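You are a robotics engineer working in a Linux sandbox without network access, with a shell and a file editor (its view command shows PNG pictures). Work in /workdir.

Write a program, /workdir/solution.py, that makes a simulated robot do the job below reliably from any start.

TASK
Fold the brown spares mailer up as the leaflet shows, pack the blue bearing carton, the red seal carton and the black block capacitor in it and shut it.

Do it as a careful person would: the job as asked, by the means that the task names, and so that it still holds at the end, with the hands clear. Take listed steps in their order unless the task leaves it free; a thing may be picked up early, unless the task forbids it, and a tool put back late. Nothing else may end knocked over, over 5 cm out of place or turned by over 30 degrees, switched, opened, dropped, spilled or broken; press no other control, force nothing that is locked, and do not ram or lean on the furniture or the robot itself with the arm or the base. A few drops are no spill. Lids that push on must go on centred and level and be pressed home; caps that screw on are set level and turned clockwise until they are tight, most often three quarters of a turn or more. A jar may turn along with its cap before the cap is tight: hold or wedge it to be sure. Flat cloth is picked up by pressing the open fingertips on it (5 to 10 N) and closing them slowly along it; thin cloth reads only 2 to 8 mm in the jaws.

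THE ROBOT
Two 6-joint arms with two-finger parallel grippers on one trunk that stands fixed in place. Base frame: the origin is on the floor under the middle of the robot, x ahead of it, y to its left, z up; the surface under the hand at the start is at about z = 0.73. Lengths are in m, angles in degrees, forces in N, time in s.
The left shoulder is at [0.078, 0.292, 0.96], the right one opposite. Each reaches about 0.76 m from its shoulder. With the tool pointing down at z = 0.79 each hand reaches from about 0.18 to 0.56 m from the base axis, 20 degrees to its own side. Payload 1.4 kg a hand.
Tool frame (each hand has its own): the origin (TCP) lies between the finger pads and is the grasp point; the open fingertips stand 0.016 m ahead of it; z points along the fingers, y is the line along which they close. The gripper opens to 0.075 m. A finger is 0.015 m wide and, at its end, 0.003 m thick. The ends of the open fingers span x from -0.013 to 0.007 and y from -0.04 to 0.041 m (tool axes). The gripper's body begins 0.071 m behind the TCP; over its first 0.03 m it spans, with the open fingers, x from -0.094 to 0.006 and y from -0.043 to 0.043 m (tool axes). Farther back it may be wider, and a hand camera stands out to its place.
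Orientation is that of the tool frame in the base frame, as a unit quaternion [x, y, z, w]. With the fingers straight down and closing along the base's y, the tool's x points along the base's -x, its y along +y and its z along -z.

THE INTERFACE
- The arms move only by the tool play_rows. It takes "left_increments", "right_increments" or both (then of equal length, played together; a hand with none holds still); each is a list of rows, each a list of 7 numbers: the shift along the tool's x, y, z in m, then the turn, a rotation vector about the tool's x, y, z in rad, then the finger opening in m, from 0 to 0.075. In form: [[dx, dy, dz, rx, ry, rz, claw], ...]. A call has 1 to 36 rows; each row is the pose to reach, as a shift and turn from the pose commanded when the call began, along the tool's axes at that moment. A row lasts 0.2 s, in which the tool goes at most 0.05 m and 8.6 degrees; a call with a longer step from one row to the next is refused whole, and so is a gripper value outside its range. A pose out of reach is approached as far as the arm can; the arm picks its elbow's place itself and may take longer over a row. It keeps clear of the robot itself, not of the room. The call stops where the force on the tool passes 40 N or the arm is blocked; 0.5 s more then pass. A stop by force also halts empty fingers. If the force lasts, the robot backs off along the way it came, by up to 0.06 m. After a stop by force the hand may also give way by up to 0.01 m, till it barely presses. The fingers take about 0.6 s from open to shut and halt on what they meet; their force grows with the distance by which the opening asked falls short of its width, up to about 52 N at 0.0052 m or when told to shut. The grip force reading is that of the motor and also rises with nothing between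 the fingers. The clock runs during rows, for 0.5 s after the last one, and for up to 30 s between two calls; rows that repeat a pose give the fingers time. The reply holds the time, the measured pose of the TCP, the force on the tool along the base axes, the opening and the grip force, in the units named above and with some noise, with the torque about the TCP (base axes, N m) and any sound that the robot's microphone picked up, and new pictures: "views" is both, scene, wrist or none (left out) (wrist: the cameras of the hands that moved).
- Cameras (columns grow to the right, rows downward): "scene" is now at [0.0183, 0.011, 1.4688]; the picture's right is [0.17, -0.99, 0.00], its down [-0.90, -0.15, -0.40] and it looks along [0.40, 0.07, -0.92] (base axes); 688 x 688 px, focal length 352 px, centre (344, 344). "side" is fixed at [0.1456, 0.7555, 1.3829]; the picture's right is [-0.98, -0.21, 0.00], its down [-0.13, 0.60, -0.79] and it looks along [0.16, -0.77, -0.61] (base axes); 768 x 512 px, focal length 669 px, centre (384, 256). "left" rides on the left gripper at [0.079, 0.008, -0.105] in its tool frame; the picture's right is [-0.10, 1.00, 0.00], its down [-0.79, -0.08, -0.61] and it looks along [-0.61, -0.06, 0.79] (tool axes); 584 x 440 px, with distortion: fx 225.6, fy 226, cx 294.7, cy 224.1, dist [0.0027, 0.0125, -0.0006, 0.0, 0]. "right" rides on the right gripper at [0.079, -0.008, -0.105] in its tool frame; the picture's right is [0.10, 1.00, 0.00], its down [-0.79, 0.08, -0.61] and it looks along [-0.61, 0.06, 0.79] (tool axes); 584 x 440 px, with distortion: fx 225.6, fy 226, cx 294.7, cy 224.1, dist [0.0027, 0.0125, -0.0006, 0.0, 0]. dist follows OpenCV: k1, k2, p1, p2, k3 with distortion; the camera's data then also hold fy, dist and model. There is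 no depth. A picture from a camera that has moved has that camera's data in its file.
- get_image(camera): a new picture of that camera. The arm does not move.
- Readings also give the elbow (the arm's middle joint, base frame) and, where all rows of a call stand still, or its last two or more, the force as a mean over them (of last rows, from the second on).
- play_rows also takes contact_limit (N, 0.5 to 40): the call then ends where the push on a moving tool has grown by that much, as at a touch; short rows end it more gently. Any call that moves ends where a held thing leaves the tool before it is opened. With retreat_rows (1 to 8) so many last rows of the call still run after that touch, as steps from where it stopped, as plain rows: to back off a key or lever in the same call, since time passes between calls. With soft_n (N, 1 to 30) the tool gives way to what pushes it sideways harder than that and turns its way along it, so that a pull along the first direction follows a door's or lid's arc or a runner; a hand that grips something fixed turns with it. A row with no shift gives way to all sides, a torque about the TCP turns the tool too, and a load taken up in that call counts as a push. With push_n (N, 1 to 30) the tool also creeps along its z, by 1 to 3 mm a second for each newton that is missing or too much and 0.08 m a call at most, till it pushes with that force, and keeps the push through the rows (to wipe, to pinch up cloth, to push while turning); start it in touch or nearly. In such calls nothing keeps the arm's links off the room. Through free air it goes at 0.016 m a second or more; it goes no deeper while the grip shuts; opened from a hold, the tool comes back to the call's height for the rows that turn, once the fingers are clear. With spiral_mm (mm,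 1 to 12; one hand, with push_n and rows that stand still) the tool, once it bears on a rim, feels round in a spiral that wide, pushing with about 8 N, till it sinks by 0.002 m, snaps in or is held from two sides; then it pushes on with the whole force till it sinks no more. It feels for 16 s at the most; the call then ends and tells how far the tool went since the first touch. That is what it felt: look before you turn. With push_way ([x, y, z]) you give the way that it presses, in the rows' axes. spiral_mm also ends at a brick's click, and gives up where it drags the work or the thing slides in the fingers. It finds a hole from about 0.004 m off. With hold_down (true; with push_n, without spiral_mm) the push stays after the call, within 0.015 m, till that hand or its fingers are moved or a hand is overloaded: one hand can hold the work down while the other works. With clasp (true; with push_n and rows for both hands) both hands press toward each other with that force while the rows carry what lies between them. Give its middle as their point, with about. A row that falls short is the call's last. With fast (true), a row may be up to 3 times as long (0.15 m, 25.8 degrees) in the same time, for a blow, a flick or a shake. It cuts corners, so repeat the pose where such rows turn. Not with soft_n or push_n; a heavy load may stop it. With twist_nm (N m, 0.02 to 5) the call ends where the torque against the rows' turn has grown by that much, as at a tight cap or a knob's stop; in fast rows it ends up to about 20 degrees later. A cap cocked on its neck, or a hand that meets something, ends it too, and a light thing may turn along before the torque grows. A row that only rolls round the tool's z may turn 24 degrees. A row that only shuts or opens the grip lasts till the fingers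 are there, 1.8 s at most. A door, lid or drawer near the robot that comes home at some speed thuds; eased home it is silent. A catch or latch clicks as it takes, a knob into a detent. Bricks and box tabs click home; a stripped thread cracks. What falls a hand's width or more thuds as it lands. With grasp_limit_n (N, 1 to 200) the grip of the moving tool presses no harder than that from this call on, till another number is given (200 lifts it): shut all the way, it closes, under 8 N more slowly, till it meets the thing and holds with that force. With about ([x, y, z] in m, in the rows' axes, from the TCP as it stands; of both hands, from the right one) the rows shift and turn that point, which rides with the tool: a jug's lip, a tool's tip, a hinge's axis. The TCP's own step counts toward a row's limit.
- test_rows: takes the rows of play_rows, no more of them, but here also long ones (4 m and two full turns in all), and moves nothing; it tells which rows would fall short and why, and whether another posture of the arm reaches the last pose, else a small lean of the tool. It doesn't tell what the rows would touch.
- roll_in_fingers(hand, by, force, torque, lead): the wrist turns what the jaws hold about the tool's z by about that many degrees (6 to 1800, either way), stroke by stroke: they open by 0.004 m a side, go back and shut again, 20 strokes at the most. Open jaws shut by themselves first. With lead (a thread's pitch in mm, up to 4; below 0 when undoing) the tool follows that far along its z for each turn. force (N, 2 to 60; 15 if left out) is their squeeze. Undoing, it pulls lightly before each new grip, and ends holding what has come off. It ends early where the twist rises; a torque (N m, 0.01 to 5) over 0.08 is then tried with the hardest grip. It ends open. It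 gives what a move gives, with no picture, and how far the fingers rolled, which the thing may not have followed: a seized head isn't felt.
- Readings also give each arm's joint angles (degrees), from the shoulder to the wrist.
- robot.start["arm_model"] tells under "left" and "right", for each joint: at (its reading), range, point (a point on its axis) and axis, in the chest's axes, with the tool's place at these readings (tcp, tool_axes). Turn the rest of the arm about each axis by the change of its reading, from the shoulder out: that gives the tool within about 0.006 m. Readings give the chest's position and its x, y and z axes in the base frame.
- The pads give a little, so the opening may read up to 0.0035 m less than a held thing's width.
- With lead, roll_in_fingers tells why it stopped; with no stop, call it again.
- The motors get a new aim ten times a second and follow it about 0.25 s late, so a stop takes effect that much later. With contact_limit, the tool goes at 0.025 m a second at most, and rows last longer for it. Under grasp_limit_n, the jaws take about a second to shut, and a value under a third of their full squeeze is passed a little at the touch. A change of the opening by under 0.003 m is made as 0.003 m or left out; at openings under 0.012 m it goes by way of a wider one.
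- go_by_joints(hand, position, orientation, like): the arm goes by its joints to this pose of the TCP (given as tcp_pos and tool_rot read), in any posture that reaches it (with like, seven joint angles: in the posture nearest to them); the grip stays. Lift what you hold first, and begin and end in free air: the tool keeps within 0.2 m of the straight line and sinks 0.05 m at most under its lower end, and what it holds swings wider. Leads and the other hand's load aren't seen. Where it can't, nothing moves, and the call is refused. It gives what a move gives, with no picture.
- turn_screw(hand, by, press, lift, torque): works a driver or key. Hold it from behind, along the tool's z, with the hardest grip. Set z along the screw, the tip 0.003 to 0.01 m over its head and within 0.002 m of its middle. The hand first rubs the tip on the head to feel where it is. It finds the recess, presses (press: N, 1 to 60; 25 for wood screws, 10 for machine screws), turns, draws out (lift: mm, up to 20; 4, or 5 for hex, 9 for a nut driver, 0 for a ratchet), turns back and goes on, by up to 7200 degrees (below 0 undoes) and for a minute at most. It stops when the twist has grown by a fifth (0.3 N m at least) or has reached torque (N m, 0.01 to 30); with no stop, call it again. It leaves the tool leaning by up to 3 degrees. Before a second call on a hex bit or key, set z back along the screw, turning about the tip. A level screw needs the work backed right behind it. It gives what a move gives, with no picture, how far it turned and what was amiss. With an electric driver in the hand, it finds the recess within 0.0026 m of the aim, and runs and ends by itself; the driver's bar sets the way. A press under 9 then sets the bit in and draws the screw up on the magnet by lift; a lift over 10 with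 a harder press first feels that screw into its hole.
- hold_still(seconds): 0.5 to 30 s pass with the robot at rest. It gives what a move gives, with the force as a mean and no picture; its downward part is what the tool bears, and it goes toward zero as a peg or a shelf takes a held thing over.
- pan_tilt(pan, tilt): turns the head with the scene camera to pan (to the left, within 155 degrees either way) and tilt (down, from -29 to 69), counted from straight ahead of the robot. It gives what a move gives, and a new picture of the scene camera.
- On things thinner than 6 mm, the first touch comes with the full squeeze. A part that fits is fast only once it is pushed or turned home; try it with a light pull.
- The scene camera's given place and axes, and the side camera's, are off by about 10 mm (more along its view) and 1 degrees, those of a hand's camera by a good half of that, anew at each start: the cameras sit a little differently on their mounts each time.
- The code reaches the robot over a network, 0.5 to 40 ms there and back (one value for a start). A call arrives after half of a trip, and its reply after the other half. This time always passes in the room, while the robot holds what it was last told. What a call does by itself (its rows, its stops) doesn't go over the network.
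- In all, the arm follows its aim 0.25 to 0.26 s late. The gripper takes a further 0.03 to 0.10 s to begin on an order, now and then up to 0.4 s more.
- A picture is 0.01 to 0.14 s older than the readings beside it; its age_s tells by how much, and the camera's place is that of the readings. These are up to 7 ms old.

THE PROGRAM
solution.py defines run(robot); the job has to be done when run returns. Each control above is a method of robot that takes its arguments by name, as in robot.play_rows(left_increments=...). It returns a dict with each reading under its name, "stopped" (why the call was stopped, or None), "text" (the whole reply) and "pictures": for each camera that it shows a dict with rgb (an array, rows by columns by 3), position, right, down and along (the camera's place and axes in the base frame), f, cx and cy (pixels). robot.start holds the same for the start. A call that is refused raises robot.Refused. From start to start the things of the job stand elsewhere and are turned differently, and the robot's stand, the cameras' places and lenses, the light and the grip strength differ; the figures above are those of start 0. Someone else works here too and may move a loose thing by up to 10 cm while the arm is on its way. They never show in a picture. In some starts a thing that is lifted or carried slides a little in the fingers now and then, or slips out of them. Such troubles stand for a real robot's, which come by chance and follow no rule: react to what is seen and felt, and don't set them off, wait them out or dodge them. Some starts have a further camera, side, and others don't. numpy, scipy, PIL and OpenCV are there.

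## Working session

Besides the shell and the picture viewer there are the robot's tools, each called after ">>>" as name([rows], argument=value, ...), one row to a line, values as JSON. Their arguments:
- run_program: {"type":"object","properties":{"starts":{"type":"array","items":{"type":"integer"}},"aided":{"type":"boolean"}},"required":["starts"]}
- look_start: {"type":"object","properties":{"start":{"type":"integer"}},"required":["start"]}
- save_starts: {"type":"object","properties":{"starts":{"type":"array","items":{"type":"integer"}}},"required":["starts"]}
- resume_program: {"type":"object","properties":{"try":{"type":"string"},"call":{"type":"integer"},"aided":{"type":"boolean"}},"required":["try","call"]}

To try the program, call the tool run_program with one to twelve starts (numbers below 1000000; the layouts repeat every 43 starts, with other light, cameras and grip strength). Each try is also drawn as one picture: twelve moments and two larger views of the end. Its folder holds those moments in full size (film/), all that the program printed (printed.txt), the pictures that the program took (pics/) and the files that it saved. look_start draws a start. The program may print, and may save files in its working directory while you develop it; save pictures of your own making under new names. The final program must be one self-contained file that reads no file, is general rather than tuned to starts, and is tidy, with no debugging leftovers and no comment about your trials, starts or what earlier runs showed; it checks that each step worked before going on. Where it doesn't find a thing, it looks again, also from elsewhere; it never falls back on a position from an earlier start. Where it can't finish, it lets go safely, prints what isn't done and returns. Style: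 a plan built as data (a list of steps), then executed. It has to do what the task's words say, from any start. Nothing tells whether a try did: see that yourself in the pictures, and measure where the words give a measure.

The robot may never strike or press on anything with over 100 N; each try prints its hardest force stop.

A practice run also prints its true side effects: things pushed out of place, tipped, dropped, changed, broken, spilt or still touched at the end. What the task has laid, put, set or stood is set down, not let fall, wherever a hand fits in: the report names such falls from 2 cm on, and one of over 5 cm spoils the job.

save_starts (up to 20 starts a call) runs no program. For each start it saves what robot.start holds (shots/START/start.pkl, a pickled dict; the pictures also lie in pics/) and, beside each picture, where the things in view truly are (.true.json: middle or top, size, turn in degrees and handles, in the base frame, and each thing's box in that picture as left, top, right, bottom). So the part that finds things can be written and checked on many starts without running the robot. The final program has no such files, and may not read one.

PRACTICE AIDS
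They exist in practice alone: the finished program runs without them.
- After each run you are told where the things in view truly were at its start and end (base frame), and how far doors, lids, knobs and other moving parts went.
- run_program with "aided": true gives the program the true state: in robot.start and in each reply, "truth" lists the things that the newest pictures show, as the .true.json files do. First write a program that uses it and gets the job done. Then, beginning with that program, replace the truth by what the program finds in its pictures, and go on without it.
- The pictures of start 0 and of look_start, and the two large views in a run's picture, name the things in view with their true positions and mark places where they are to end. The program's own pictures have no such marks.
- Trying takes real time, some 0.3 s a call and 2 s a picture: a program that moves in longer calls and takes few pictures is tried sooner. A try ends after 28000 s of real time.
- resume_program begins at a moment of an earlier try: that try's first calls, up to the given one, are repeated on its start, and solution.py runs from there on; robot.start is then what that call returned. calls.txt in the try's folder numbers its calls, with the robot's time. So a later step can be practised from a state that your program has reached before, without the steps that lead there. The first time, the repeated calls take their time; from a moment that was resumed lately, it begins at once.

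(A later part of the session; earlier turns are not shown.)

>>> run_program(starts=[251,252,253,254,255,256,257,258,259,260,261,262], aided=false)

```text
start 251: the program ran to its end; ended at 607 s after 444 calls; force stops 0; side effects: none; picture: runs/124_start251/film.png
truly, at the start (base frame, m): brown spares mailer middle [0.461, -0.106, 0.731], turned -93.0 degrees; blue bearing carton middle [0.65, 0.131, 0.738], turned 47.0 degrees; brown spares mailer inside top [0.465, -0.106, 0.733], turned -93.0 degrees; red seal carton middle [0.477, 0.258, 0.74], turned 161.0 degrees; black block capacitor middle [0.566, -0.325, 0.739], turned -75.0 degrees; brown spares mailer right front ear middle [0.374, -0.215, 0.731], turned to -0.0 degrees (shut 90.0, open 0.0); brown spares mailer right wall top middle [0.453, -0.266, 0.731], turned to -0.0 degrees (shut 90.0, open 0.0); brown spares mailer right outer wall middle [0.455, -0.231, 0.731], turned to -0.0 degrees (shut 90.0, open 0.0); brown spares mailer right inner wall middle [0.452, -0.3, 0.731], turned to -0.0 degrees (shut 90.0, open 0.0); brown spares mailer right back ear middle [0.537, -0.222, 0.731], turned to 0.0 degrees (shut 90.0, open 0.0); brown spares mailer front wall middle [0.378, -0.102, 0.731], turned to 0.0 degrees (shut 90.0, open 0.0); brown spares mailer left front ear middle [0.385, 0.01, 0.731], turned to -0.0 degrees (shut 90.0, open 0.0); brown spares mailer left inner wall middle [0.47, 0.088, 0.731], turned to -0.0 degrees (shut 90.0, open 0.0); brown spares mailer left wall top middle [0.468, 0.054, 0.731], turned to -0.0 degrees (shut 90.0, open 0.0); brown spares mailer back wall middle [0.544, -0.11, 0.731], turned to -0.0 degrees (shut 90.0, open 0.0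); brown spares mailer left outer wall middle [0.467, 0.019, 0.731], turned to -0.0 degrees (shut 90.0, open 0.0)
truly, at the end (base frame, m): brown spares mailer middle [0.387, -0.008, 0.731], turned -89.0 degrees; blue bearing carton middle [0.387, 0.039, 0.741], turned 88.0 degrees; brown spares mailer inside top [0.391, -0.008, 0.733], turned -89.0 degrees; red seal carton middle [0.387, -0.003, 0.743], turned 176.0 degrees; black block capacitor middle [0.392, -0.051, 0.742], turned 0.0 degrees; brown spares mailer right wall top middle [0.388, -0.099, 0.795], turned to 80.1 degrees (shut 90.0, open 0.0); brown spares mailer left wall top middle [0.386, 0.082, 0.795], turned to 79.9 degrees (shut 90.0, open 0.0); brown spares mailer right front ear middle [0.359, -0.099, 0.762], turned to 89.5 degrees (shut 90.0, open 0.0); brown spares mailer left front ear middle [0.356, 0.081, 0.762], turned to 89.5 degrees (shut 90.0, open 0.0); brown spares mailer right outer wall middle [0.388, -0.102, 0.763], turned to 89.6 degrees (shut 90.0, open 0.0); brown spares mailer right inner wall middle [0.388, -0.095, 0.765], turned to 99.2 degrees (shut 90.0, open 0.0); brown spares mailer left outer wall middle [0.386, 0.085, 0.763], turned to 89.6 degrees (shut 90.0, open 0.0); brown spares mailer right lid wing middle [0.389, -0.085, 0.77], turned to 103.2 degrees (shut 90.0, open 0.0); brown spares mailer left inner wall middle [0.386, 0.078, 0.765], turned to 99.4 degrees (shut 90.0, open 0.0); brown spares mailer left lid wing middle [0.387, 0.07, 0.77], turned to 99.2 degrees (shut 90.0, open 0.0); brown spares mailer right back ear middle [0.416, -0.098, 0.761], turned to 89.5 degrees (shut 90.0, open 0.0)
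truly, parts that move: brown spares mailer right front ear turns from 90 (shut) to 0 (open) degrees: -0 at the start, -0 to 172 on the way, 89.5 at the end; brown spares mailer right wall top turns from 90 (shut) to 0 (open) degrees: -0 at the start, -0.1 to 98 on the way, 80.1 at the end; brown spares mailer right outer wall turns from 90 (shut) to 0 (open) degrees: -0 at the start, -0 to 90.4 on the way, 89.6 at the end; brown spares mailer right inner wall turns from 90 (shut) to 0 (open) degrees: -0 at the start, -0 to 110.9 on the way, 99.2 at the end; brown spares mailer right back ear turns from 90 (shut) to 0 (open) degrees: 0 at the start, 0 to 171.3 on the way, 89.5 at the end; brown spares mailer front wall turns from 90 (shut) to 0 (open) degrees: 0 at the start, -27.3 to 91 on the way, 89.2 at the end; brown spares mailer left front ear turns from 90 (shut) to 0 (open) degrees: -0 at the start, -0 to 172 on the way, 89.5 at the end; brown spares mailer left inner wall turns from 90 (shut) to 0 (open) degrees: -0 at the start, -0 to 110.7 on the way, 99.4 at the end
The mailer is folded, packed and shut.

start 252: the program ran to its end; ended at 710 s after 527 calls; force stops 0; side effects: none; picture: runs/124_start252/film.png
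truly, at the start (base frame, m): brown spares mailer middle [0.553, -0.106, 0.731], turned 117.0 degrees; blue bearing carton middle [0.434, 0.212, 0.738], turned -121.0 degrees; brown spares mailer inside top [0.55, -0.108, 0.733], turned 117.0 degrees; red seal carton middle [0.41, 0.309, 0.74], turned 72.0 degrees; black block capacitor middle [0.353, -0.346, 0.739], turned 45.0 degrees; brown spares mailer right inner wall middle [0.466, 0.067, 0.731], turned to -0.0 degrees (shut 90.0, open 0.0); brown spares mailer right wall top middle [0.482, 0.036, 0.731], turned to -0.0 degrees (shut 90.0, open 0.0); brown spares mailer right back ear middle [0.43, -0.042, 0.731], turned to 0.0 degrees (shut 90.0, open 0.0); brown spares mailer right lid wing middle [0.359, -0.086, 0.731], turned to 0.0 degrees (shut 90.0, open 0.0); brown spares mailer tuck flap middle [0.337, -0.215, 0.731], turned to -0.0 degrees (shut 90.0, open 0.0); brown spares mailer right outer wall middle [0.497, 0.005, 0.731], turned to -0.0 degrees (shut 90.0, open 0.0); brown spares mailer lid middle [0.406, -0.18, 0.731], turned to -0.0 degrees (shut 90.0, open 0.0); brown spares mailer back wall middle [0.479, -0.144, 0.731], turned to -0.0 degrees (shut 90.0, open 0.0); brown spares mailer right front ear middle [0.576, 0.031, 0.731], turned to -0.0 degrees (shut 90.0, open 0.0); brown spares mailer left lid wing middle [0.453, -0.274, 0.731], turned to 0.0 degrees (shut 90.0, open 0.0); brown spares mailer left back ear middle [0.531, -0.244, 0.731], turned to 0.0 degrees (shut 90.0, open 0.0)
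truly, at the end (base frame, m): brown spares mailer middle [0.383, -0.006, 0.731], turned -88.0 degrees; blue bearing carton middle [0.382, 0.039, 0.741], turned -89.0 degrees; brown spares mailer inside top [0.387, -0.006, 0.733], turned -88.0 degrees; red seal carton middle [0.386, -0.008, 0.743], turned 90.0 degrees; black block capacitor middle [0.385, -0.054, 0.742], turned 2.0 degrees; brown spares mailer right wall top middle [0.387, -0.096, 0.795], turned to 80.2 degrees (shut 90.0, open 0.0); brown spares mailer left wall top middle [0.379, 0.084, 0.795], turned to 80.1 degrees (shut 90.0, open 0.0); brown spares mailer right front ear middle [0.358, -0.097, 0.762], turned to 89.5 degrees (shut 90.0, open 0.0); brown spares mailer left front ear middle [0.35, 0.083, 0.762], turned to 89.5 degrees (shut 90.0, open 0.0); brown spares mailer right outer wall middle [0.387, -0.099, 0.763], turned to 89.6 degrees (shut 90.0, open 0.0); brown spares mailer left outer wall middle [0.379, 0.087, 0.763], turned to 89.6 degrees (shut 90.0, open 0.0); brown spares mailer right inner wall middle [0.387, -0.092, 0.765], turned to 99.0 degrees (shut 90.0, open 0.0); brown spares mailer left inner wall middle [0.379, 0.08, 0.765], turned to 99.1 degrees (shut 90.0, open 0.0); brown spares mailer right lid wing middle [0.388, -0.083, 0.77], turned to 103.2 degrees (shut 90.0, open 0.0); brown spares mailer left lid wing middle [0.381, 0.073, 0.77], turned to 98.6 degrees (shut 90.0, open 0.0); brown spares mailer right back ear middle [0.415, -0.095, 0.761], turned to 89.5 degrees (shut 90.0, open 0.0)
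truly, parts that move: brown spares mailer right inner wall turns from 90 (shut) to 0 (open) degrees: -0 at the start, -0 to 111 on the way, 99 at the end; brown spares mailer right wall top turns from 90 (shut) to 0 (open) degrees: -0 at the start, -0.1 to 98.2 on the way, 80.2 at the end; brown spares mailer right back ear turns from 90 (shut) to 0 (open) degrees: 0 at the start, 0 to 170.2 on the way, 89.5 at the end; brown spares mailer right lid wing turns from 90 (shut) to 0 (open) degrees: 0 at the start, 0 to 172 on the way, 103.2 at the end; brown spares mailer tuck flap turns from 90 (shut) to 0 (open) degrees: -0 at the start, -0 to 155.2 on the way, 88.1 at the end; brown spares mailer right outer wall turns from 90 (shut) to 0 (open) degrees: -0 at the start, -0 to 90.4 on the way, 89.6 at the end; brown spares mailer lid turns from 90 (shut) to 0 (open) degrees: -0 at the start, -0.9 to 91.5 on the way, 91.5 at the end; brown spares mailer back wall turns from 90 (shut) to 0 (open) degrees: -0 at the start, -0 to 138.8 on the way, 91.2 at the end
pack the red seal carton: the red seal carton slipped out
The mailer is folded, packed and shut.

start 253: the program ran to its end; ended at 659 s after 487 calls; force stops 0; side effects: none; picture: runs/124_start253/film.png
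truly, at the start (base frame, m): brown spares mailer middle [0.453, -0.14, 0.731], turned -147.0 degrees; blue bearing carton middle [0.521, 0.116, 0.738], turned -116.0 degrees; brown spares mailer inside top [0.455, -0.144, 0.733], turned -147.0 degrees; red seal carton middle [0.369, 0.212, 0.74], turned -140.0 degrees; black block capacitor middle [0.386, -0.38, 0.739], turned -157.0 degrees; brown spares mailer front wall middle [0.408, -0.07, 0.731], turned to 0.0 degrees (shut 90.0, open 0.0); brown spares mailer right front ear middle [0.314, -0.132, 0.731], turned to -0.0 degrees (shut 90.0, open 0.0); brown spares mailer right wall top middle [0.318, -0.226, 0.731], turned to -0.0 degrees (shut 90.0, open 0.0); brown spares mailer right outer wall middle [0.348, -0.207, 0.731], turned to -0.0 degrees (shut 90.0, open 0.0); brown spares mailer right inner wall middle [0.29, -0.244, 0.731], turned to -0.0 degrees (shut 90.0, open 0.0); brown spares mailer left front ear middle [0.504, -0.011, 0.731], turned to -0.0 degrees (shut 90.0, open 0.0); brown spares mailer right back ear middle [0.402, -0.269, 0.731], turned to 0.0 degrees (shut 90.0, open 0.0); brown spares mailer back wall middle [0.498, -0.21, 0.731], turned to -0.0 degrees (shut 90.0, open 0.0); brown spares mailer left outer wall middle [0.558, -0.073, 0.731], turned to -0.0 degrees (shut 90.0, open 0.0); large former block middle [0.42, 0.39, 0.736], turned -8.0 degrees; brown spares mailer right lid wing middle [0.453, -0.335, 0.731], turned to 0.0 degrees (shut 90.0, open 0.0)
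truly, at the end (base frame, m): brown spares mailer middle [0.388, -0.001, 0.731], turned -85.0 degrees; blue bearing carton middle [0.383, 0.041, 0.741], turned -88.0 degrees; brown spares mailer inside top [0.392, -0.001, 0.733], turned -85.0 degrees; red seal carton middle [0.388, -0.002, 0.743], turned -179.0 degrees; brown spares mailer right wall top middle [0.396, -0.091, 0.795], turned to 80.8 degrees (shut 90.0, open 0.0); brown spares mailer left wall top middle [0.38, 0.088, 0.795], turned to 80.0 degrees (shut 90.0, open 0.0); brown spares mailer right front ear middle [0.367, -0.094, 0.762], turned to 89.5 degrees (shut 90.0, open 0.0); brown spares mailer left front ear middle [0.351, 0.086, 0.762], turned to 89.5 degrees (shut 90.0, open 0.0); brown spares mailer right outer wall middle [0.397, -0.095, 0.763], turned to 89.6 degrees (shut 90.0, open 0.0); brown spares mailer left outer wall middle [0.379, 0.092, 0.763], turned to 89.6 degrees (shut 90.0, open 0.0); brown spares mailer right inner wall middle [0.396, -0.087, 0.765], turned to 98.4 degrees (shut 90.0, open 0.0); large former block middle [0.42, 0.39, 0.736], turned -8.0 degrees; brown spares mailer left inner wall middle [0.38, 0.085, 0.765], turned to 99.2 degrees (shut 90.0, open 0.0); brown spares mailer right lid wing middle [0.396, -0.078, 0.77], turned to 103.2 degrees (shut 90.0, open 0.0); brown spares mailer left lid wing middle [0.382, 0.077, 0.77], turned to 99.3 degrees (shut 90.0, open 0.0); brown spares mailer left back ear middle [0.408, 0.091, 0.761], turned to 89.5 degrees (shut 90.0, open 0.0)
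truly, parts that move: brown spares mailer front wall turns from 90 (shut) to 0 (open) degrees: 0 at the start, -27.8 to 89.5 on the way, 89.2 at the end; brown spares mailer right front ear turns from 90 (shut) to 0 (open) degrees: -0 at the start, -0 to 172 on the way, 89.5 at the end; brown spares mailer right wall top turns from 90 (shut) to 0 (open) degrees: -0 at the start, -0.1 to 98 on the way, 80.8 at the end; brown spares mailer right outer wall turns from 90 (shut) to 0 (open) degrees: -0 at the start, -0 to 90.4 on the way, 89.6 at the end; brown spares mailer right inner wall turns from 90 (shut) to 0 (open) degrees: -0 at the start, -0 to 111.4 on the way, 98.4 at the end; brown spares mailer left front ear turns from 90 (shut) to 0 (open) degrees: -0 at the start, -0 to 172 on the way, 89.5 at the end; brown spares mailer right back ear turns from 90 (shut) to 0 (open) degrees: 0 at the start, 0 to 170.2 on the way, 89.5 at the end; brown spares mailer back wall turns from 90 (shut) to 0 (open) degrees: -0 at the start, -0 to 139.2 on the way, 91.2 at the end
The mailer is folded, packed and shut.

start 254: the program ran to its end; ended at 719 s after 522 calls; force stops 0; side effects: none; picture: runs/124_start254/film.png
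truly, at the start (base frame, m): brown spares mailer middle [0.472, -0.137, 0.731], turned -92.0 degrees; blue bearing carton middle [0.622, 0.195, 0.738], turned 92.0 degrees; brown spares mailer inside top [0.476, -0.137, 0.733], turned -92.0 degrees; red seal carton middle [0.685, 0.038, 0.74], turned 64.0 degrees; black block capacitor middle [0.337, -0.322, 0.739], turned -13.0 degrees; brown spares mailer right front ear middle [0.386, -0.246, 0.731], turned to -0.0 degrees (shut 90.0, open 0.0); large former block middle [0.42, 0.39, 0.736], turned -8.0 degrees; brown spares mailer right outer wall middle [0.467, -0.262, 0.731], turned to -0.0 degrees (shut 90.0, open 0.0); brown spares mailer front wall middle [0.389, -0.133, 0.731], turned to 0.0 degrees (shut 90.0, open 0.0); small former block middle [0.43, 0.49, 0.736], turned 8.0 degrees; brown spares mailer right wall top middle [0.466, -0.296, 0.731], turned to -0.0 degrees (shut 90.0, open 0.0); brown spares mailer right inner wall middle [0.464, -0.33, 0.731], turned to -0.0 degrees (shut 90.0, open 0.0); brown spares mailer right back ear middle [0.549, -0.252, 0.731], turned to 0.0 degrees (shut 90.0, open 0.0); brown spares mailer left front ear middle [0.395, -0.021, 0.731], turned to -0.0 degrees (shut 90.0, open 0.0); brown spares mailer back wall middle [0.555, -0.14, 0.731], turned to -0.0 degrees (shut 90.0, open 0.0); steel clamp collar middle [0.545, 0.405, 0.735], turned -90.0 degrees
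truly, at the end (base frame, m): brown spares mailer middle [0.382, -0.01, 0.731], turned -89.0 degrees; blue bearing carton middle [0.383, 0.035, 0.741], turned 91.0 degrees; brown spares mailer inside top [0.386, -0.01, 0.733], turned -89.0 degrees; red seal carton middle [0.383, -0.008, 0.743], turned 87.0 degrees; black block capacitor middle [0.384, -0.055, 0.742], turned 0.0 degrees; brown spares mailer right wall top middle [0.384, -0.1, 0.795], turned to 81.4 degrees (shut 90.0, open 0.0); brown spares mailer left wall top middle [0.38, 0.08, 0.795], turned to 80.1 degrees (shut 90.0, open 0.0); brown spares mailer right front ear middle [0.355, -0.101, 0.762], turned to 89.5 degrees (shut 90.0, open 0.0); brown spares mailer left front ear middle [0.35, 0.079, 0.762], turned to 89.5 degrees (shut 90.0, open 0.0); brown spares mailer right outer wall middle [0.384, -0.104, 0.763], turned to 89.6 degrees (shut 90.0, open 0.0); brown spares mailer left outer wall middle [0.379, 0.083, 0.763], turned to 89.6 degrees (shut 90.0, open 0.0); brown spares mailer right inner wall middle [0.384, -0.097, 0.765], turned to 97.9 degrees (shut 90.0, open 0.0); brown spares mailer left inner wall middle [0.38, 0.076, 0.765], turned to 99.1 degrees (shut 90.0, open 0.0); brown spares mailer right lid wing middle [0.385, -0.087, 0.77], turned to 103.2 degrees (shut 90.0, open 0.0); large former block middle [0.42, 0.39, 0.736], turned -8.0 degrees; brown spares mailer left lid wing middle [0.381, 0.068, 0.77], turned to 99.3 degrees (shut 90.0, open 0.0)
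truly, parts that move: brown spares mailer right front ear turns from 90 (shut) to 0 (open) degrees: -0 at the start, -0 to 172 on the way, 89.5 at the end; brown spares mailer right outer wall turns from 90 (shut) to 0 (open) degrees: -0 at the start, -0 to 90.4 on the way, 89.6 at the end; brown spares mailer front wall turns from 90 (shut) to 0 (open) degrees: 0 at the start, -27.4 to 90.3 on the way, 89.2 at the end; brown spares mailer right wall top turns from 90 (shut) to 0 (open) degrees: -0 at the start, -0.1 to 98.2 on the way, 81.4 at the end; brown spares mailer right inner wall turns from 90 (shut) to 0 (open) degrees: -0 at the start, -0 to 109.8 on the way, 97.9 at the end; brown spares mailer right back ear turns from 90 (shut) to 0 (open) degrees: 0 at the start, 0 to 169.4 on the way, 89.5 at the end; brown spares mailer left front ear turns from 90 (shut) to 0 (open) degrees: -0 at the start, -0 to 172 on the way, 89.5 at the end; brown spares mailer back wall turns from 90 (shut) to 0 (open) degrees: -0 at the start, -0 to 138.9 on the way, 91.2 at the end
raise the front wall: the front wall's edge slipped from the fingers
The mailer is folded, packed and shut.

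start 255: the program ran to its end; ended at 597 s after 438 calls; force stops 0; side effects: none; picture: runs/124_start255/film.png
truly, at the start (base frame, m): brown spares mailer middle [0.414, -0.054, 0.731], turned -126.0 degrees; blue bearing carton middle [0.482, 0.225, 0.738], turned 73.0 degrees; brown spares mailer inside top [0.417, -0.056, 0.733], turned -126.0 degrees; red seal carton middle [0.465, 0.304, 0.74], turned -37.0 degrees; black block capacitor middle [0.513, -0.388, 0.739], turned -131.0 degrees; brown spares mailer right wall top middle [0.319, -0.183, 0.731], turned to -0.0 degrees (shut 90.0, open 0.0); brown spares mailer right outer wall middle [0.34, -0.155, 0.731], turned to -0.0 degrees (shut 90.0, open 0.0); brown spares mailer right front ear middle [0.281, -0.096, 0.731], turned to -0.0 degrees (shut 90.0, open 0.0); brown spares mailer right inner wall middle [0.299, -0.21, 0.731], turned to -0.0 degrees (shut 90.0, open 0.0); brown spares mailer right back ear middle [0.413, -0.193, 0.731], turned to 0.0 degrees (shut 90.0, open 0.0); brown spares mailer front wall middle [0.347, -0.005, 0.731], turned to 0.0 degrees (shut 90.0, open 0.0); brown spares mailer back wall middle [0.481, -0.103, 0.731], turned to -0.0 degrees (shut 90.0, open 0.0); brown spares mailer right lid wing middle [0.484, -0.236, 0.731], turned to 0.0 degrees (shut 90.0, open 0.0); large former block middle [0.42, 0.44, 0.736], turned -8.0 degrees; small former block middle [0.43, 0.54, 0.736], turned 8.0 degrees; brown spares mailer lid middle [0.546, -0.151, 0.731], turned to -0.0 degrees (shut 90.0, open 0.0)
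truly, at the end (base frame, m): brown spares mailer middle [0.376, 0.003, 0.731], turned -86.0 degrees; blue bearing carton middle [0.37, 0.048, 0.741], turned 93.0 degrees; brown spares mailer inside top [0.38, 0.004, 0.733], turned -86.0 degrees; red seal carton middle [0.377, 0.004, 0.743], turned -2.0 degrees; black block capacitor middle [0.377, -0.042, 0.742], turned -177.0 degrees; brown spares mailer right wall top middle [0.383, -0.087, 0.795], turned to 80.1 degrees (shut 90.0, open 0.0); brown spares mailer left wall top middle [0.369, 0.093, 0.795], turned to 80.7 degrees (shut 90.0, open 0.0); brown spares mailer right front ear middle [0.354, -0.089, 0.762], turned to 89.5 degrees (shut 90.0, open 0.0); brown spares mailer left front ear middle [0.34, 0.091, 0.762], turned to 89.5 degrees (shut 90.0, open 0.0); brown spares mailer right outer wall middle [0.383, -0.09, 0.763], turned to 89.6 degrees (shut 90.0, open 0.0); brown spares mailer right inner wall middle [0.383, -0.083, 0.765], turned to 99.1 degrees (shut 90.0, open 0.0); brown spares mailer left outer wall middle [0.369, 0.097, 0.763], turned to 89.6 degrees (shut 90.0, open 0.0); brown spares mailer right lid wing middle [0.383, -0.073, 0.77], turned to 103.2 degrees (shut 90.0, open 0.0); brown spares mailer left inner wall middle [0.369, 0.09, 0.765], turned to 98.5 degrees (shut 90.0, open 0.0); brown spares mailer left lid wing middle [0.371, 0.082, 0.77], turned to 98.8 degrees (shut 90.0, open 0.0); brown spares mailer right back ear middle [0.411, -0.084, 0.761], turned to 89.5 degrees (shut 90.0, open 0.0)
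truly, parts that move: brown spares mailer right wall top turns from 90 (shut) to 0 (open) degrees: -0 at the start, -0.1 to 98 on the way, 80.1 at the end; brown spares mailer right outer wall turns from 90 (shut) to 0 (open) degrees: -0 at the start, -0 to 90.4 on the way, 89.6 at the end; brown spares mailer right front ear turns from 90 (shut) to 0 (open) degrees: -0 at the start, -0 to 172 on the way, 89.5 at the end; brown spares mailer right inner wall turns from 90 (shut) to 0 (open) degrees: -0 at the start, -0 to 111.1 on the way, 99.1 at the end; brown spares mailer right back ear turns from 90 (shut) to 0 (open) degrees: 0 at the start, 0 to 171.1 on the way, 89.5 at the end; brown spares mailer front wall turns from 90 (shut) to 0 (open) degrees: 0 at the start, -28.7 to 89.7 on the way, 89.2 at the end; brown spares mailer back wall turns from 90 (shut) to 0 (open) degrees: -0 at the start, -0 to 139.4 on the way, 91.2 at the end; brown spares mailer right lid wing turns from 90 (shut) to 0 (open) degrees: 0 at the start, 0 to 172 on the way, 103.2 at the end
The mailer is folded, packed and shut.

start 256: the program ran to its end; ended at 611 s after 445 calls; force stops 0; side effects: none; picture: runs/124_start256/film.png
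truly, at the start (base frame, m): brown spares mailer middle [0.421, 0.096, 0.731], turned -121.0 degrees; blue bearing carton middle [0.578, 0.328, 0.738], turned 56.0 degrees; brown spares mailer inside top [0.425, 0.094, 0.733], turned -121.0 degrees; red seal carton middle [0.392, 0.373, 0.74], turned -19.0 degrees; black block capacitor middle [0.493, -0.184, 0.739], turned 49.0 degrees; brown spares mailer left front ear middle [0.408, 0.235, 0.731], turned to -0.0 degrees (shut 90.0, open 0.0); brown spares mailer front wall middle [0.35, 0.138, 0.731], turned to 0.0 degrees (shut 90.0, open 0.0); brown spares mailer right inner wall middle [0.323, -0.071, 0.731], turned to -0.0 degrees (shut 90.0, open 0.0); brown spares mailer right wall top middle [0.34, -0.041, 0.731], turned to -0.0 degrees (shut 90.0, open 0.0); brown spares mailer right front ear middle [0.294, 0.041, 0.731], turned to -0.0 degrees (shut 90.0, open 0.0); brown spares mailer right outer wall middle [0.358, -0.011, 0.731], turned to -0.0 degrees (shut 90.0, open 0.0); brown spares mailer left outer wall middle [0.485, 0.204, 0.731], turned to -0.0 degrees (shut 90.0, open 0.0); brown spares mailer left wall top middle [0.502, 0.234, 0.731], turned to -0.0 degrees (shut 90.0, open 0.0); brown spares mailer left inner wall middle [0.52, 0.263, 0.731], turned to -0.0 degrees (shut 90.0, open 0.0); brown spares mailer right back ear middle [0.434, -0.042, 0.731], turned to 0.0 degrees (shut 90.0, open 0.0); brown spares mailer left back ear middle [0.549, 0.152, 0.731], turned to 0.0 degrees (shut 90.0, open 0.0)
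truly, at the end (base frame, m): brown spares mailer middle [0.372, -0.005, 0.731], turned -86.0 degrees; blue bearing carton middle [0.37, 0.039, 0.741], turned 93.0 degrees; black block capacitor middle [0.379, -0.051, 0.742], turned 4.0 degrees; brown spares mailer right wall top middle [0.379, -0.095, 0.795], turned to 79.6 degrees (shut 90.0, open 0.0); brown spares mailer left wall top middle [0.365, 0.085, 0.795], turned to 79.8 degrees (shut 90.0, open 0.0); brown spares mailer right front ear middle [0.349, -0.097, 0.762], turned to 89.5 degrees (shut 90.0, open 0.0); brown spares mailer left front ear middle [0.336, 0.083, 0.762], turned to 89.5 degrees (shut 90.0, open 0.0); brown spares mailer left outer wall middle [0.365, 0.088, 0.763], turned to 89.6 degrees (shut 90.0, open 0.0); brown spares mailer right outer wall middle [0.379, -0.098, 0.763], turned to 89.6 degrees (shut 90.0, open 0.0); brown spares mailer right inner wall middle [0.378, -0.091, 0.765], turned to 99.6 degrees (shut 90.0, open 0.0); brown spares mailer left inner wall middle [0.366, 0.081, 0.765], turned to 99.5 degrees (shut 90.0, open 0.0); brown spares mailer right lid wing middle [0.379, -0.081, 0.77], turned to 103.2 degrees (shut 90.0, open 0.0); brown spares mailer left lid wing middle [0.368, 0.073, 0.769], turned to 99.0 degrees (shut 90.0, open 0.0); brown spares mailer left back ear middle [0.394, 0.087, 0.761], turned to 89.5 degrees (shut 90.0, open 0.0); brown spares mailer right back ear middle [0.407, -0.093, 0.761], turned to 89.5 degrees (shut 90.0, open 0.0); brown spares mailer lid middle [0.372, -0.005, 0.792], turned to 91.4 degrees (shut 90.0, open 0.0)
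truly, parts that move: brown spares mailer left front ear turns from 90 (shut) to 0 (open) degrees: -0 at the start, -0 to 172 on the way, 89.5 at the end; brown spares mailer front wall turns from 90 (shut) to 0 (open) degrees: 0 at the start, -25.6 to 91 on the way, 89.2 at the end; brown spares mailer right inner wall turns from 90 (shut) to 0 (open) degrees: -0 at the start, -0 to 110.5 on the way, 99.6 at the end; brown spares mailer right wall top turns from 90 (shut) to 0 (open) degrees: -0 at the start, -0.1 to 98.2 on the way, 79.6 at the end; brown spares mailer right front ear turns from 90 (shut) to 0 (open) degrees: -0 at the start, -0 to 172 on the way, 89.5 at the end; brown spares mailer right outer wall turns from 90 (shut) to 0 (open) degrees: -0 at the start, -0 to 90.4 on the way, 89.6 at the end; brown spares mailer left outer wall turns from 90 (shut) to 0 (open) degrees: -0 at the start, -4.1 to 90.4 on the way, 89.6 at the end; brown spares mailer left wall top turns from 90 (shut) to 0 (open) degrees: -0 at the start, -0 to 98.2 on the way, 79.8 at the end
The mailer is folded, packed and shut.

start 257: the program ran to its end; ended at 654 s after 484 calls; force stops 0; side effects: none; picture: runs/124_start257/film.png
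truly, at the start (base frame, m): brown spares mailer middle [0.444, -0.011, 0.731], turned -133.0 degrees; blue bearing carton middle [0.447, 0.301, 0.738], turned -174.0 degrees; brown spares mailer inside top [0.447, -0.014, 0.733], turned -133.0 degrees; red seal carton middle [0.557, 0.287, 0.74], turned -11.0 degrees; black block capacitor middle [0.503, -0.345, 0.739], turned 94.0 degrees; brown spares mailer right wall top middle [0.334, -0.127, 0.731], turned to -0.0 degrees (shut 90.0, open 0.0); brown spares mailer right outer wall middle [0.358, -0.102, 0.731], turned to -0.0 degrees (shut 90.0, open 0.0); brown spares mailer right inner wall middle [0.311, -0.152, 0.731], turned to -0.0 degrees (shut 90.0, open 0.0); brown spares mailer right back ear middle [0.426, -0.149, 0.731], turned to 0.0 degrees (shut 90.0, open 0.0); brown spares mailer right front ear middle [0.307, -0.037, 0.731], turned to -0.0 degrees (shut 90.0, open 0.0); brown spares mailer right lid wing middle [0.491, -0.2, 0.731], turned to 0.0 degrees (shut 90.0, open 0.0); brown spares mailer back wall middle [0.504, -0.068, 0.731], turned to -0.0 degrees (shut 90.0, open 0.0); brown spares mailer front wall middle [0.384, 0.046, 0.731], turned to 0.0 degrees (shut 90.0, open 0.0); brown spares mailer lid middle [0.564, -0.124, 0.731], turned to -0.0 degrees (shut 90.0, open 0.0); large former block middle [0.42, 0.49, 0.736], turned -8.0 degrees; brown spares mailer tuck flap middle [0.62, -0.177, 0.731], turned to -0.0 degrees (shut 90.0, open 0.0)
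truly, at the end (base frame, m): brown spares mailer middle [0.377, -0.015, 0.731], turned -88.0 degrees; blue bearing carton middle [0.376, 0.031, 0.741], turned 179.0 degrees; brown spares mailer inside top [0.381, -0.015, 0.733], turned -88.0 degrees; red seal carton middle [0.381, -0.012, 0.743], turned -4.0 degrees; black block capacitor middle [0.376, -0.06, 0.742], turned 0.0 degrees; brown spares mailer right wall top middle [0.379, -0.105, 0.795], turned to 80.8 degrees (shut 90.0, open 0.0); brown spares mailer left wall top middle [0.374, 0.075, 0.795], turned to 79.5 degrees (shut 90.0, open 0.0); brown spares mailer right front ear middle [0.35, -0.106, 0.762], turned to 89.5 degrees (shut 90.0, open 0.0); brown spares mailer left front ear middle [0.345, 0.074, 0.762], turned to 89.5 degrees (shut 90.0, open 0.0); brown spares mailer right outer wall middle [0.379, -0.109, 0.763], turned to 89.6 degrees (shut 90.0, open 0.0); brown spares mailer left outer wall middle [0.374, 0.078, 0.763], turned to 89.7 degrees (shut 90.0, open 0.0); brown spares mailer right inner wall middle [0.379, -0.101, 0.765], turned to 98.5 degrees (shut 90.0, open 0.0); brown spares mailer left inner wall middle [0.375, 0.071, 0.765], turned to 99.8 degrees (shut 90.0, open 0.0); brown spares mailer right lid wing middle [0.38, -0.092, 0.77], turned to 103.2 degrees (shut 90.0, open 0.0); brown spares mailer left lid wing middle [0.376, 0.062, 0.77], turned to 101.5 degrees (shut 90.0, open 0.0); brown spares mailer left back ear middle [0.403, 0.076, 0.761], turned to 89.5 degrees (shut 90.0, open 0.0)
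truly, parts that move: brown spares mailer right wall top turns from 90 (shut) to 0 (open) degrees: -0 at the start, -0.1 to 98.2 on the way, 80.8 at the end; brown spares mailer right outer wall turns from 90 (shut) to 0 (open) degrees: -0 at the start, -0 to 90.4 on the way, 89.6 at the end; brown spares mailer right inner wall turns from 90 (shut) to 0 (open) degrees: -0 at the start, -0 to 110.1 on the way, 98.5 at the end; brown spares mailer right back ear turns from 90 (shut) to 0 (open) degrees: 0 at the start, 0 to 169.8 on the way, 89.4 at the end; brown spares mailer right front ear turns from 90 (shut) to 0 (open) degrees: -0 at the start, -0 to 171.7 on the way, 89.5 at the end; brown spares mailer right lid wing turns from 90 (shut) to 0 (open) degrees: 0 at the start, 0 to 172 on the way, 103.2 at the end; brown spares mailer back wall turns from 90 (shut) to 0 (open) degrees: -0 at the start, -0 to 138.9 on the way, 91.2 at the end; brown spares mailer front wall turns from 90 (shut) to 0 (open) degrees: 0 at the start, -26.2 to 90.1 on the way, 89.2 at the end
pack the red seal carton: the hand missed the red seal carton
The mailer is folded, packed and shut.

start 258: the program ran to its end; ended at 658 s after 478 calls; force stops 1, the hardest at 40 N; side effects: none; picture: runs/124_start258/film.png
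truly, at the start (base frame, m): brown spares mailer middle [0.31, 0.027, 0.731], turned -28.0 degrees; blue bearing carton middle [0.213, 0.225, 0.738], turned -56.0 degrees; brown spares mailer inside top [0.312, 0.031, 0.733], turned -28.0 degrees; red seal carton middle [0.424, 0.333, 0.74], turned 143.0 degrees; black block capacitor middle [0.219, -0.125, 0.739], turned -113.0 degrees; brown spares mailer front wall middle [0.271, -0.045, 0.731], turned to 0.0 degrees (shut 90.0, open 0.0); brown spares mailer left front ear middle [0.173, 0.009, 0.731], turned to -0.0 degrees (shut 90.0, open 0.0); brown spares mailer left outer wall middle [0.2, 0.087, 0.731], turned to -0.0 degrees (shut 90.0, open 0.0); brown spares mailer back wall middle [0.35, 0.1, 0.731], turned to -0.0 degrees (shut 90.0, open 0.0); brown spares mailer right front ear middle [0.37, -0.098, 0.731], turned to -0.0 degrees (shut 90.0, open 0.0); brown spares mailer left wall top middle [0.17, 0.104, 0.731], turned to -0.0 degrees (shut 90.0, open 0.0); brown spares mailer right outer wall middle [0.42, -0.032, 0.731], turned to -0.0 degrees (shut 90.0, open 0.0); brown spares mailer left back ear middle [0.25, 0.153, 0.731], turned to 0.0 degrees (shut 90.0, open 0.0); brown spares mailer left lid wing middle [0.296, 0.222, 0.731], turned to 0.0 degrees (shut 90.0, open 0.0); brown spares mailer left inner wall middle [0.14, 0.12, 0.731], turned to -0.0 degrees (shut 90.0, open 0.0); brown spares mailer right back ear middle [0.448, 0.045, 0.731], turned to 0.0 degrees (shut 90.0, open 0.0)
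truly, at the end (base frame, m): brown spares mailer middle [0.369, -0.003, 0.731], turned -91.0 degrees; blue bearing carton middle [0.368, 0.04, 0.741], turned -1.0 degrees; red seal carton middle [0.37, -0.003, 0.743], turned 174.0 degrees; black block capacitor middle [0.367, -0.048, 0.742], turned 179.0 degrees; brown spares mailer right wall top middle [0.367, -0.093, 0.795], turned to 80.2 degrees (shut 90.0, open 0.0); brown spares mailer left wall top middle [0.371, 0.087, 0.795], turned to 79.7 degrees (shut 90.0, open 0.0); brown spares mailer left front ear middle [0.342, 0.087, 0.762], turned to 89.5 degrees (shut 90.0, open 0.0); brown spares mailer right outer wall middle [0.367, -0.097, 0.763], turned to 89.6 degrees (shut 90.0, open 0.0); brown spares mailer left outer wall middle [0.371, 0.09, 0.763], turned to 89.6 degrees (shut 90.0, open 0.0); brown spares mailer right inner wall middle [0.367, -0.09, 0.765], turned to 99.0 degrees (shut 90.0, open 0.0); brown spares mailer left inner wall middle [0.371, 0.083, 0.765], turned to 99.6 degrees (shut 90.0, open 0.0); brown spares mailer right lid wing middle [0.369, -0.08, 0.77], turned to 103.2 degrees (shut 90.0, open 0.0); brown spares mailer left lid wing middle [0.372, 0.075, 0.769], turned to 98.4 degrees (shut 90.0, open 0.0); brown spares mailer left back ear middle [0.399, 0.086, 0.761], turned to 89.5 degrees (shut 90.0, open 0.0); brown spares mailer lid middle [0.369, -0.003, 0.792], turned to 91.3 degrees (shut 90.0, open 0.0); brown spares mailer front wall middle [0.317, -0.002, 0.763], turned to 89.2 degrees (shut 90.0, open 0.0)
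truly, parts that move: brown spares mailer front wall turns from 90 (shut) to 0 (open) degrees: 0 at the start, -24.5 to 89.5 on the way, 89.2 at the end; brown spares mailer left front ear turns from 90 (shut) to 0 (open) degrees: -0 at the start, -0 to 172 on the way, 89.5 at the end; brown spares mailer left outer wall turns from 90 (shut) to 0 (open) degrees: -0 at the start, -3.8 to 90.4 on the way, 89.6 at the end; brown spares mailer back wall turns from 90 (shut) to 0 (open) degrees: -0 at the start, -0 to 138.2 on the way, 91.2 at the end; brown spares mailer right front ear turns from 90 (shut) to 0 (open) degrees: -0 at the start, -0 to 172 on the way, 89.5 at the end; brown spares mailer left wall top turns from 90 (shut) to 0 (open) degrees: -0 at the start, -0.1 to 98.1 on the way, 79.7 at the end; brown spares mailer right outer wall turns from 90 (shut) to 0 (open) degrees: -0 at the start, -0.9 to 90.4 on the way, 89.6 at the end; brown spares mailer left back ear turns from 90 (shut) to 0 (open) degrees: 0 at the start, 0 to 170.4 on the way, 89.5 at the end
The mailer is folded, packed and shut.

start 259: the program ran to its end; ended at 638 s after 473 calls; force stops 1, the hardest at 56 N; side effects: none; picture: runs/124_start259/film.png
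truly, at the start (base frame, m): brown spares mailer middle [0.464, -0.034, 0.731], turned -136.0 degrees; blue bearing carton middle [0.558, 0.194, 0.738], turned -126.0 degrees; brown spares mailer inside top [0.467, -0.037, 0.733], turned -136.0 degrees; red seal carton middle [0.648, 0.232, 0.74], turned -124.0 degrees; black block capacitor middle [0.427, -0.297, 0.739], turned -13.0 degrees; brown spares mailer right wall top middle [0.349, -0.145, 0.731], turned to -0.0 degrees (shut 90.0, open 0.0); brown spares mailer right inner wall middle [0.324, -0.168, 0.731], turned to -0.0 degrees (shut 90.0, open 0.0); brown spares mailer right outer wall middle [0.374, -0.121, 0.731], turned to -0.0 degrees (shut 90.0, open 0.0); brown spares mailer right back ear middle [0.439, -0.171, 0.731], turned to 0.0 degrees (shut 90.0, open 0.0); small former block middle [0.43, 0.54, 0.736], turned 8.0 degrees; large former block middle [0.42, 0.44, 0.736], turned -8.0 degrees; brown spares mailer right front ear middle [0.327, -0.053, 0.731], turned to -0.0 degrees (shut 90.0, open 0.0); brown spares mailer right lid wing middle [0.502, -0.226, 0.731], turned to 0.0 degrees (shut 90.0, open 0.0); brown spares mailer back wall middle [0.522, -0.095, 0.731], turned to -0.0 degrees (shut 90.0, open 0.0); brown spares mailer front wall middle [0.407, 0.025, 0.731], turned to 0.0 degrees (shut 90.0, open 0.0); brown spares mailer lid middle [0.578, -0.153, 0.731], turned to -0.0 degrees (shut 90.0, open 0.0)
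truly, at the end (base frame, m): brown spares mailer middle [0.38, -0.008, 0.731], turned -86.0 degrees; blue bearing carton middle [0.378, 0.036, 0.741], turned -87.0 degrees; brown spares mailer inside top [0.384, -0.007, 0.733], turned -86.0 degrees; red seal carton middle [0.384, -0.006, 0.743], turned -91.0 degrees; black block capacitor middle [0.379, -0.052, 0.742], turned 4.0 degrees; brown spares mailer right wall top middle [0.386, -0.098, 0.795], turned to 81.3 degrees (shut 90.0, open 0.0); brown spares mailer left wall top middle [0.374, 0.082, 0.795], turned to 79.9 degrees (shut 90.0, open 0.0); brown spares mailer right front ear middle [0.356, -0.1, 0.762], turned to 89.5 degrees (shut 90.0, open 0.0); brown spares mailer left front ear middle [0.345, 0.08, 0.762], turned to 89.5 degrees (shut 90.0, open 0.0); brown spares mailer right outer wall middle [0.386, -0.101, 0.763], turned to 89.6 degrees (shut 90.0, open 0.0); brown spares mailer right inner wall middle [0.385, -0.094, 0.765], turned to 98.0 degrees (shut 90.0, open 0.0); brown spares mailer left outer wall middle [0.374, 0.086, 0.763], turned to 89.6 degrees (shut 90.0, open 0.0); brown spares mailer right lid wing middle [0.386, -0.084, 0.77], turned to 103.2 degrees (shut 90.0, open 0.0); brown spares mailer left inner wall middle [0.374, 0.079, 0.765], turned to 99.3 degrees (shut 90.0, open 0.0); brown spares mailer left lid wing middle [0.376, 0.07, 0.77], turned to 99.4 degrees (shut 90.0, open 0.0); brown spares mailer right back ear middle [0.414, -0.096, 0.761], turned to 89.5 degrees (shut 90.0, open 0.0)
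truly, parts that move: brown spares mailer right wall top turns from 90 (shut) to 0 (open) degrees: -0 at the start, -0.1 to 98.2 on the way, 81.3 at the end; brown spares mailer right inner wall turns from 90 (shut) to 0 (open) degrees: -0 at the start, -0 to 111 on the way, 98 at the end; brown spares mailer right outer wall turns from 90 (shut) to 0 (open) degrees: -0 at the start, -0 to 90.4 on the way, 89.6 at the end; brown spares mailer right back ear turns from 90 (shut) to 0 (open) degrees: 0 at the start, 0 to 172 on the way, 89.5 at the end; brown spares mailer right front ear turns from 90 (shut) to 0 (open) degrees: -0 at the start, -0 to 172 on the way, 89.5 at the end; brown spares mailer right lid wing turns from 90 (shut) to 0 (open) degrees: 0 at the start, 0 to 172 on the way, 103.2 at the end; brown spares mailer back wall turns from 90 (shut) to 0 (open) degrees: -0 at the start, -0 to 139.3 on the way, 91.2 at the end; brown spares mailer front wall turns from 90 (shut) to 0 (open) degrees: 0 at the start, -27.6 to 90.7 on the way, 89.2 at the end
The mailer is folded, packed and shut.

start 260: the program ran to its end; ended at 633 s after 465 calls; force stops 1, the hardest at 40 N; side effects: none; picture: runs/124_start260/film.png
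truly, at the start (base frame, m): brown spares mailer middle [0.403, 0.047, 0.731], turned 176.0 degrees; blue bearing carton middle [0.493, 0.26, 0.738], turned -147.0 degrees; brown spares mailer inside top [0.402, 0.043, 0.733], turned 176.0 degrees; red seal carton middle [0.365, 0.289, 0.74], turned -107.0 degrees; black block capacitor middle [0.39, -0.307, 0.739], turned 144.0 degrees; brown spares mailer right back ear middle [0.284, -0.026, 0.731], turned to 0.0 degrees (shut 90.0, open 0.0); large former block middle [0.32, 0.54, 0.736], turned -8.0 degrees; brown spares mailer right lid wing middle [0.286, -0.109, 0.731], turned to 0.0 degrees (shut 90.0, open 0.0); brown spares mailer right outer wall middle [0.278, 0.056, 0.731], turned to -0.0 degrees (shut 90.0, open 0.0); brown spares mailer right wall top middle [0.243, 0.059, 0.731], turned to -0.0 degrees (shut 90.0, open 0.0); brown spares mailer right inner wall middle [0.209, 0.061, 0.731], turned to -0.0 degrees (shut 90.0, open 0.0); brown spares mailer back wall middle [0.397, -0.036, 0.731], turned to -0.0 degrees (shut 90.0, open 0.0); brown spares mailer lid middle [0.391, -0.117, 0.731], turned to -0.0 degrees (shut 90.0, open 0.0); small former block middle [0.33, 0.64, 0.736], turned 8.0 degrees; brown spares mailer right front ear middle [0.296, 0.137, 0.731], turned to -0.0 degrees (shut 90.0, open 0.0); brown spares mailer tuck flap middle [0.385, -0.194, 0.731], turned to -0.0 degrees (shut 90.0, open 0.0)
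truly, at the end (base frame, m): brown spares mailer middle [0.363, -0.009, 0.731], turned -90.0 degrees; blue bearing carton middle [0.359, 0.035, 0.741], turned -180.0 degrees; red seal carton middle [0.364, -0.008, 0.743], turned -93.0 degrees; black block capacitor middle [0.359, -0.057, 0.742], turned -179.0 degrees; brown spares mailer right wall top middle [0.362, -0.099, 0.795], turned to 80.2 degrees (shut 90.0, open 0.0); brown spares mailer left wall top middle [0.363, 0.081, 0.795], turned to 80.6 degrees (shut 90.0, open 0.0); brown spares mailer right front ear middle [0.333, -0.099, 0.762], turned to 89.5 degrees (shut 90.0, open 0.0); brown spares mailer left front ear middle [0.334, 0.081, 0.762], turned to 89.5 degrees (shut 90.0, open 0.0); brown spares mailer left outer wall middle [0.363, 0.085, 0.763], turned to 89.6 degrees (shut 90.0, open 0.0); brown spares mailer right outer wall middle [0.362, -0.102, 0.763], turned to 89.6 degrees (shut 90.0, open 0.0); brown spares mailer right inner wall middle [0.362, -0.095, 0.765], turned to 99.0 degrees (shut 90.0, open 0.0); brown spares mailer left inner wall middle [0.363, 0.078, 0.765], turned to 98.7 degrees (shut 90.0, open 0.0); brown spares mailer left lid wing middle [0.364, 0.07, 0.769], turned to 98.6 degrees (shut 90.0, open 0.0); brown spares mailer right lid wing middle [0.364, -0.086, 0.77], turned to 103.2 degrees (shut 90.0, open 0.0); brown spares mailer left back ear middle [0.391, 0.081, 0.761], turned to 89.5 degrees (shut 90.0, open 0.0); brown spares mailer right back ear middle [0.391, -0.099, 0.761], turned to 89.5 degrees (shut 90.0, open 0.0)
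truly, parts that move: brown spares mailer right back ear turns from 90 (shut) to 0 (open) degrees: 0 at the start, 0 to 168.2 on the way, 89.5 at the end; brown spares mailer right lid wing turns from 90 (shut) to 0 (open) degrees: 0 at the start, -1.5 to 172 on the way, 103.2 at the end; brown spares mailer right outer wall turns from 90 (shut) to 0 (open) degrees: -0 at the start, -0 to 90.4 on the way, 89.6 at the end; brown spares mailer right wall top turns from 90 (shut) to 0 (open) degrees: -0 at the start, -0.1 to 98.2 on the way, 80.2 at the end; brown spares mailer right inner wall turns from 90 (shut) to 0 (open) degrees: -0 at the start, -0 to 111.1 on the way, 99 at the end; brown spares mailer back wall turns from 90 (shut) to 0 (open) degrees: -0 at the start, -0 to 138.8 on the way, 91.2 at the end; brown spares mailer lid turns from 90 (shut) to 0 (open) degrees: -0 at the start, -1.3 to 91.5 on the way, 91.5 at the end; brown spares mailer right front ear turns from 90 (shut) to 0 (open) degrees: -0 at the start, -0 to 172 on the way, 89.5 at the end
The mailer is folded, packed and shut.

start 261: the program ran to its end; ended at 629 s after 458 calls; force stops 0; side effects: none; picture: runs/124_start261/film.png
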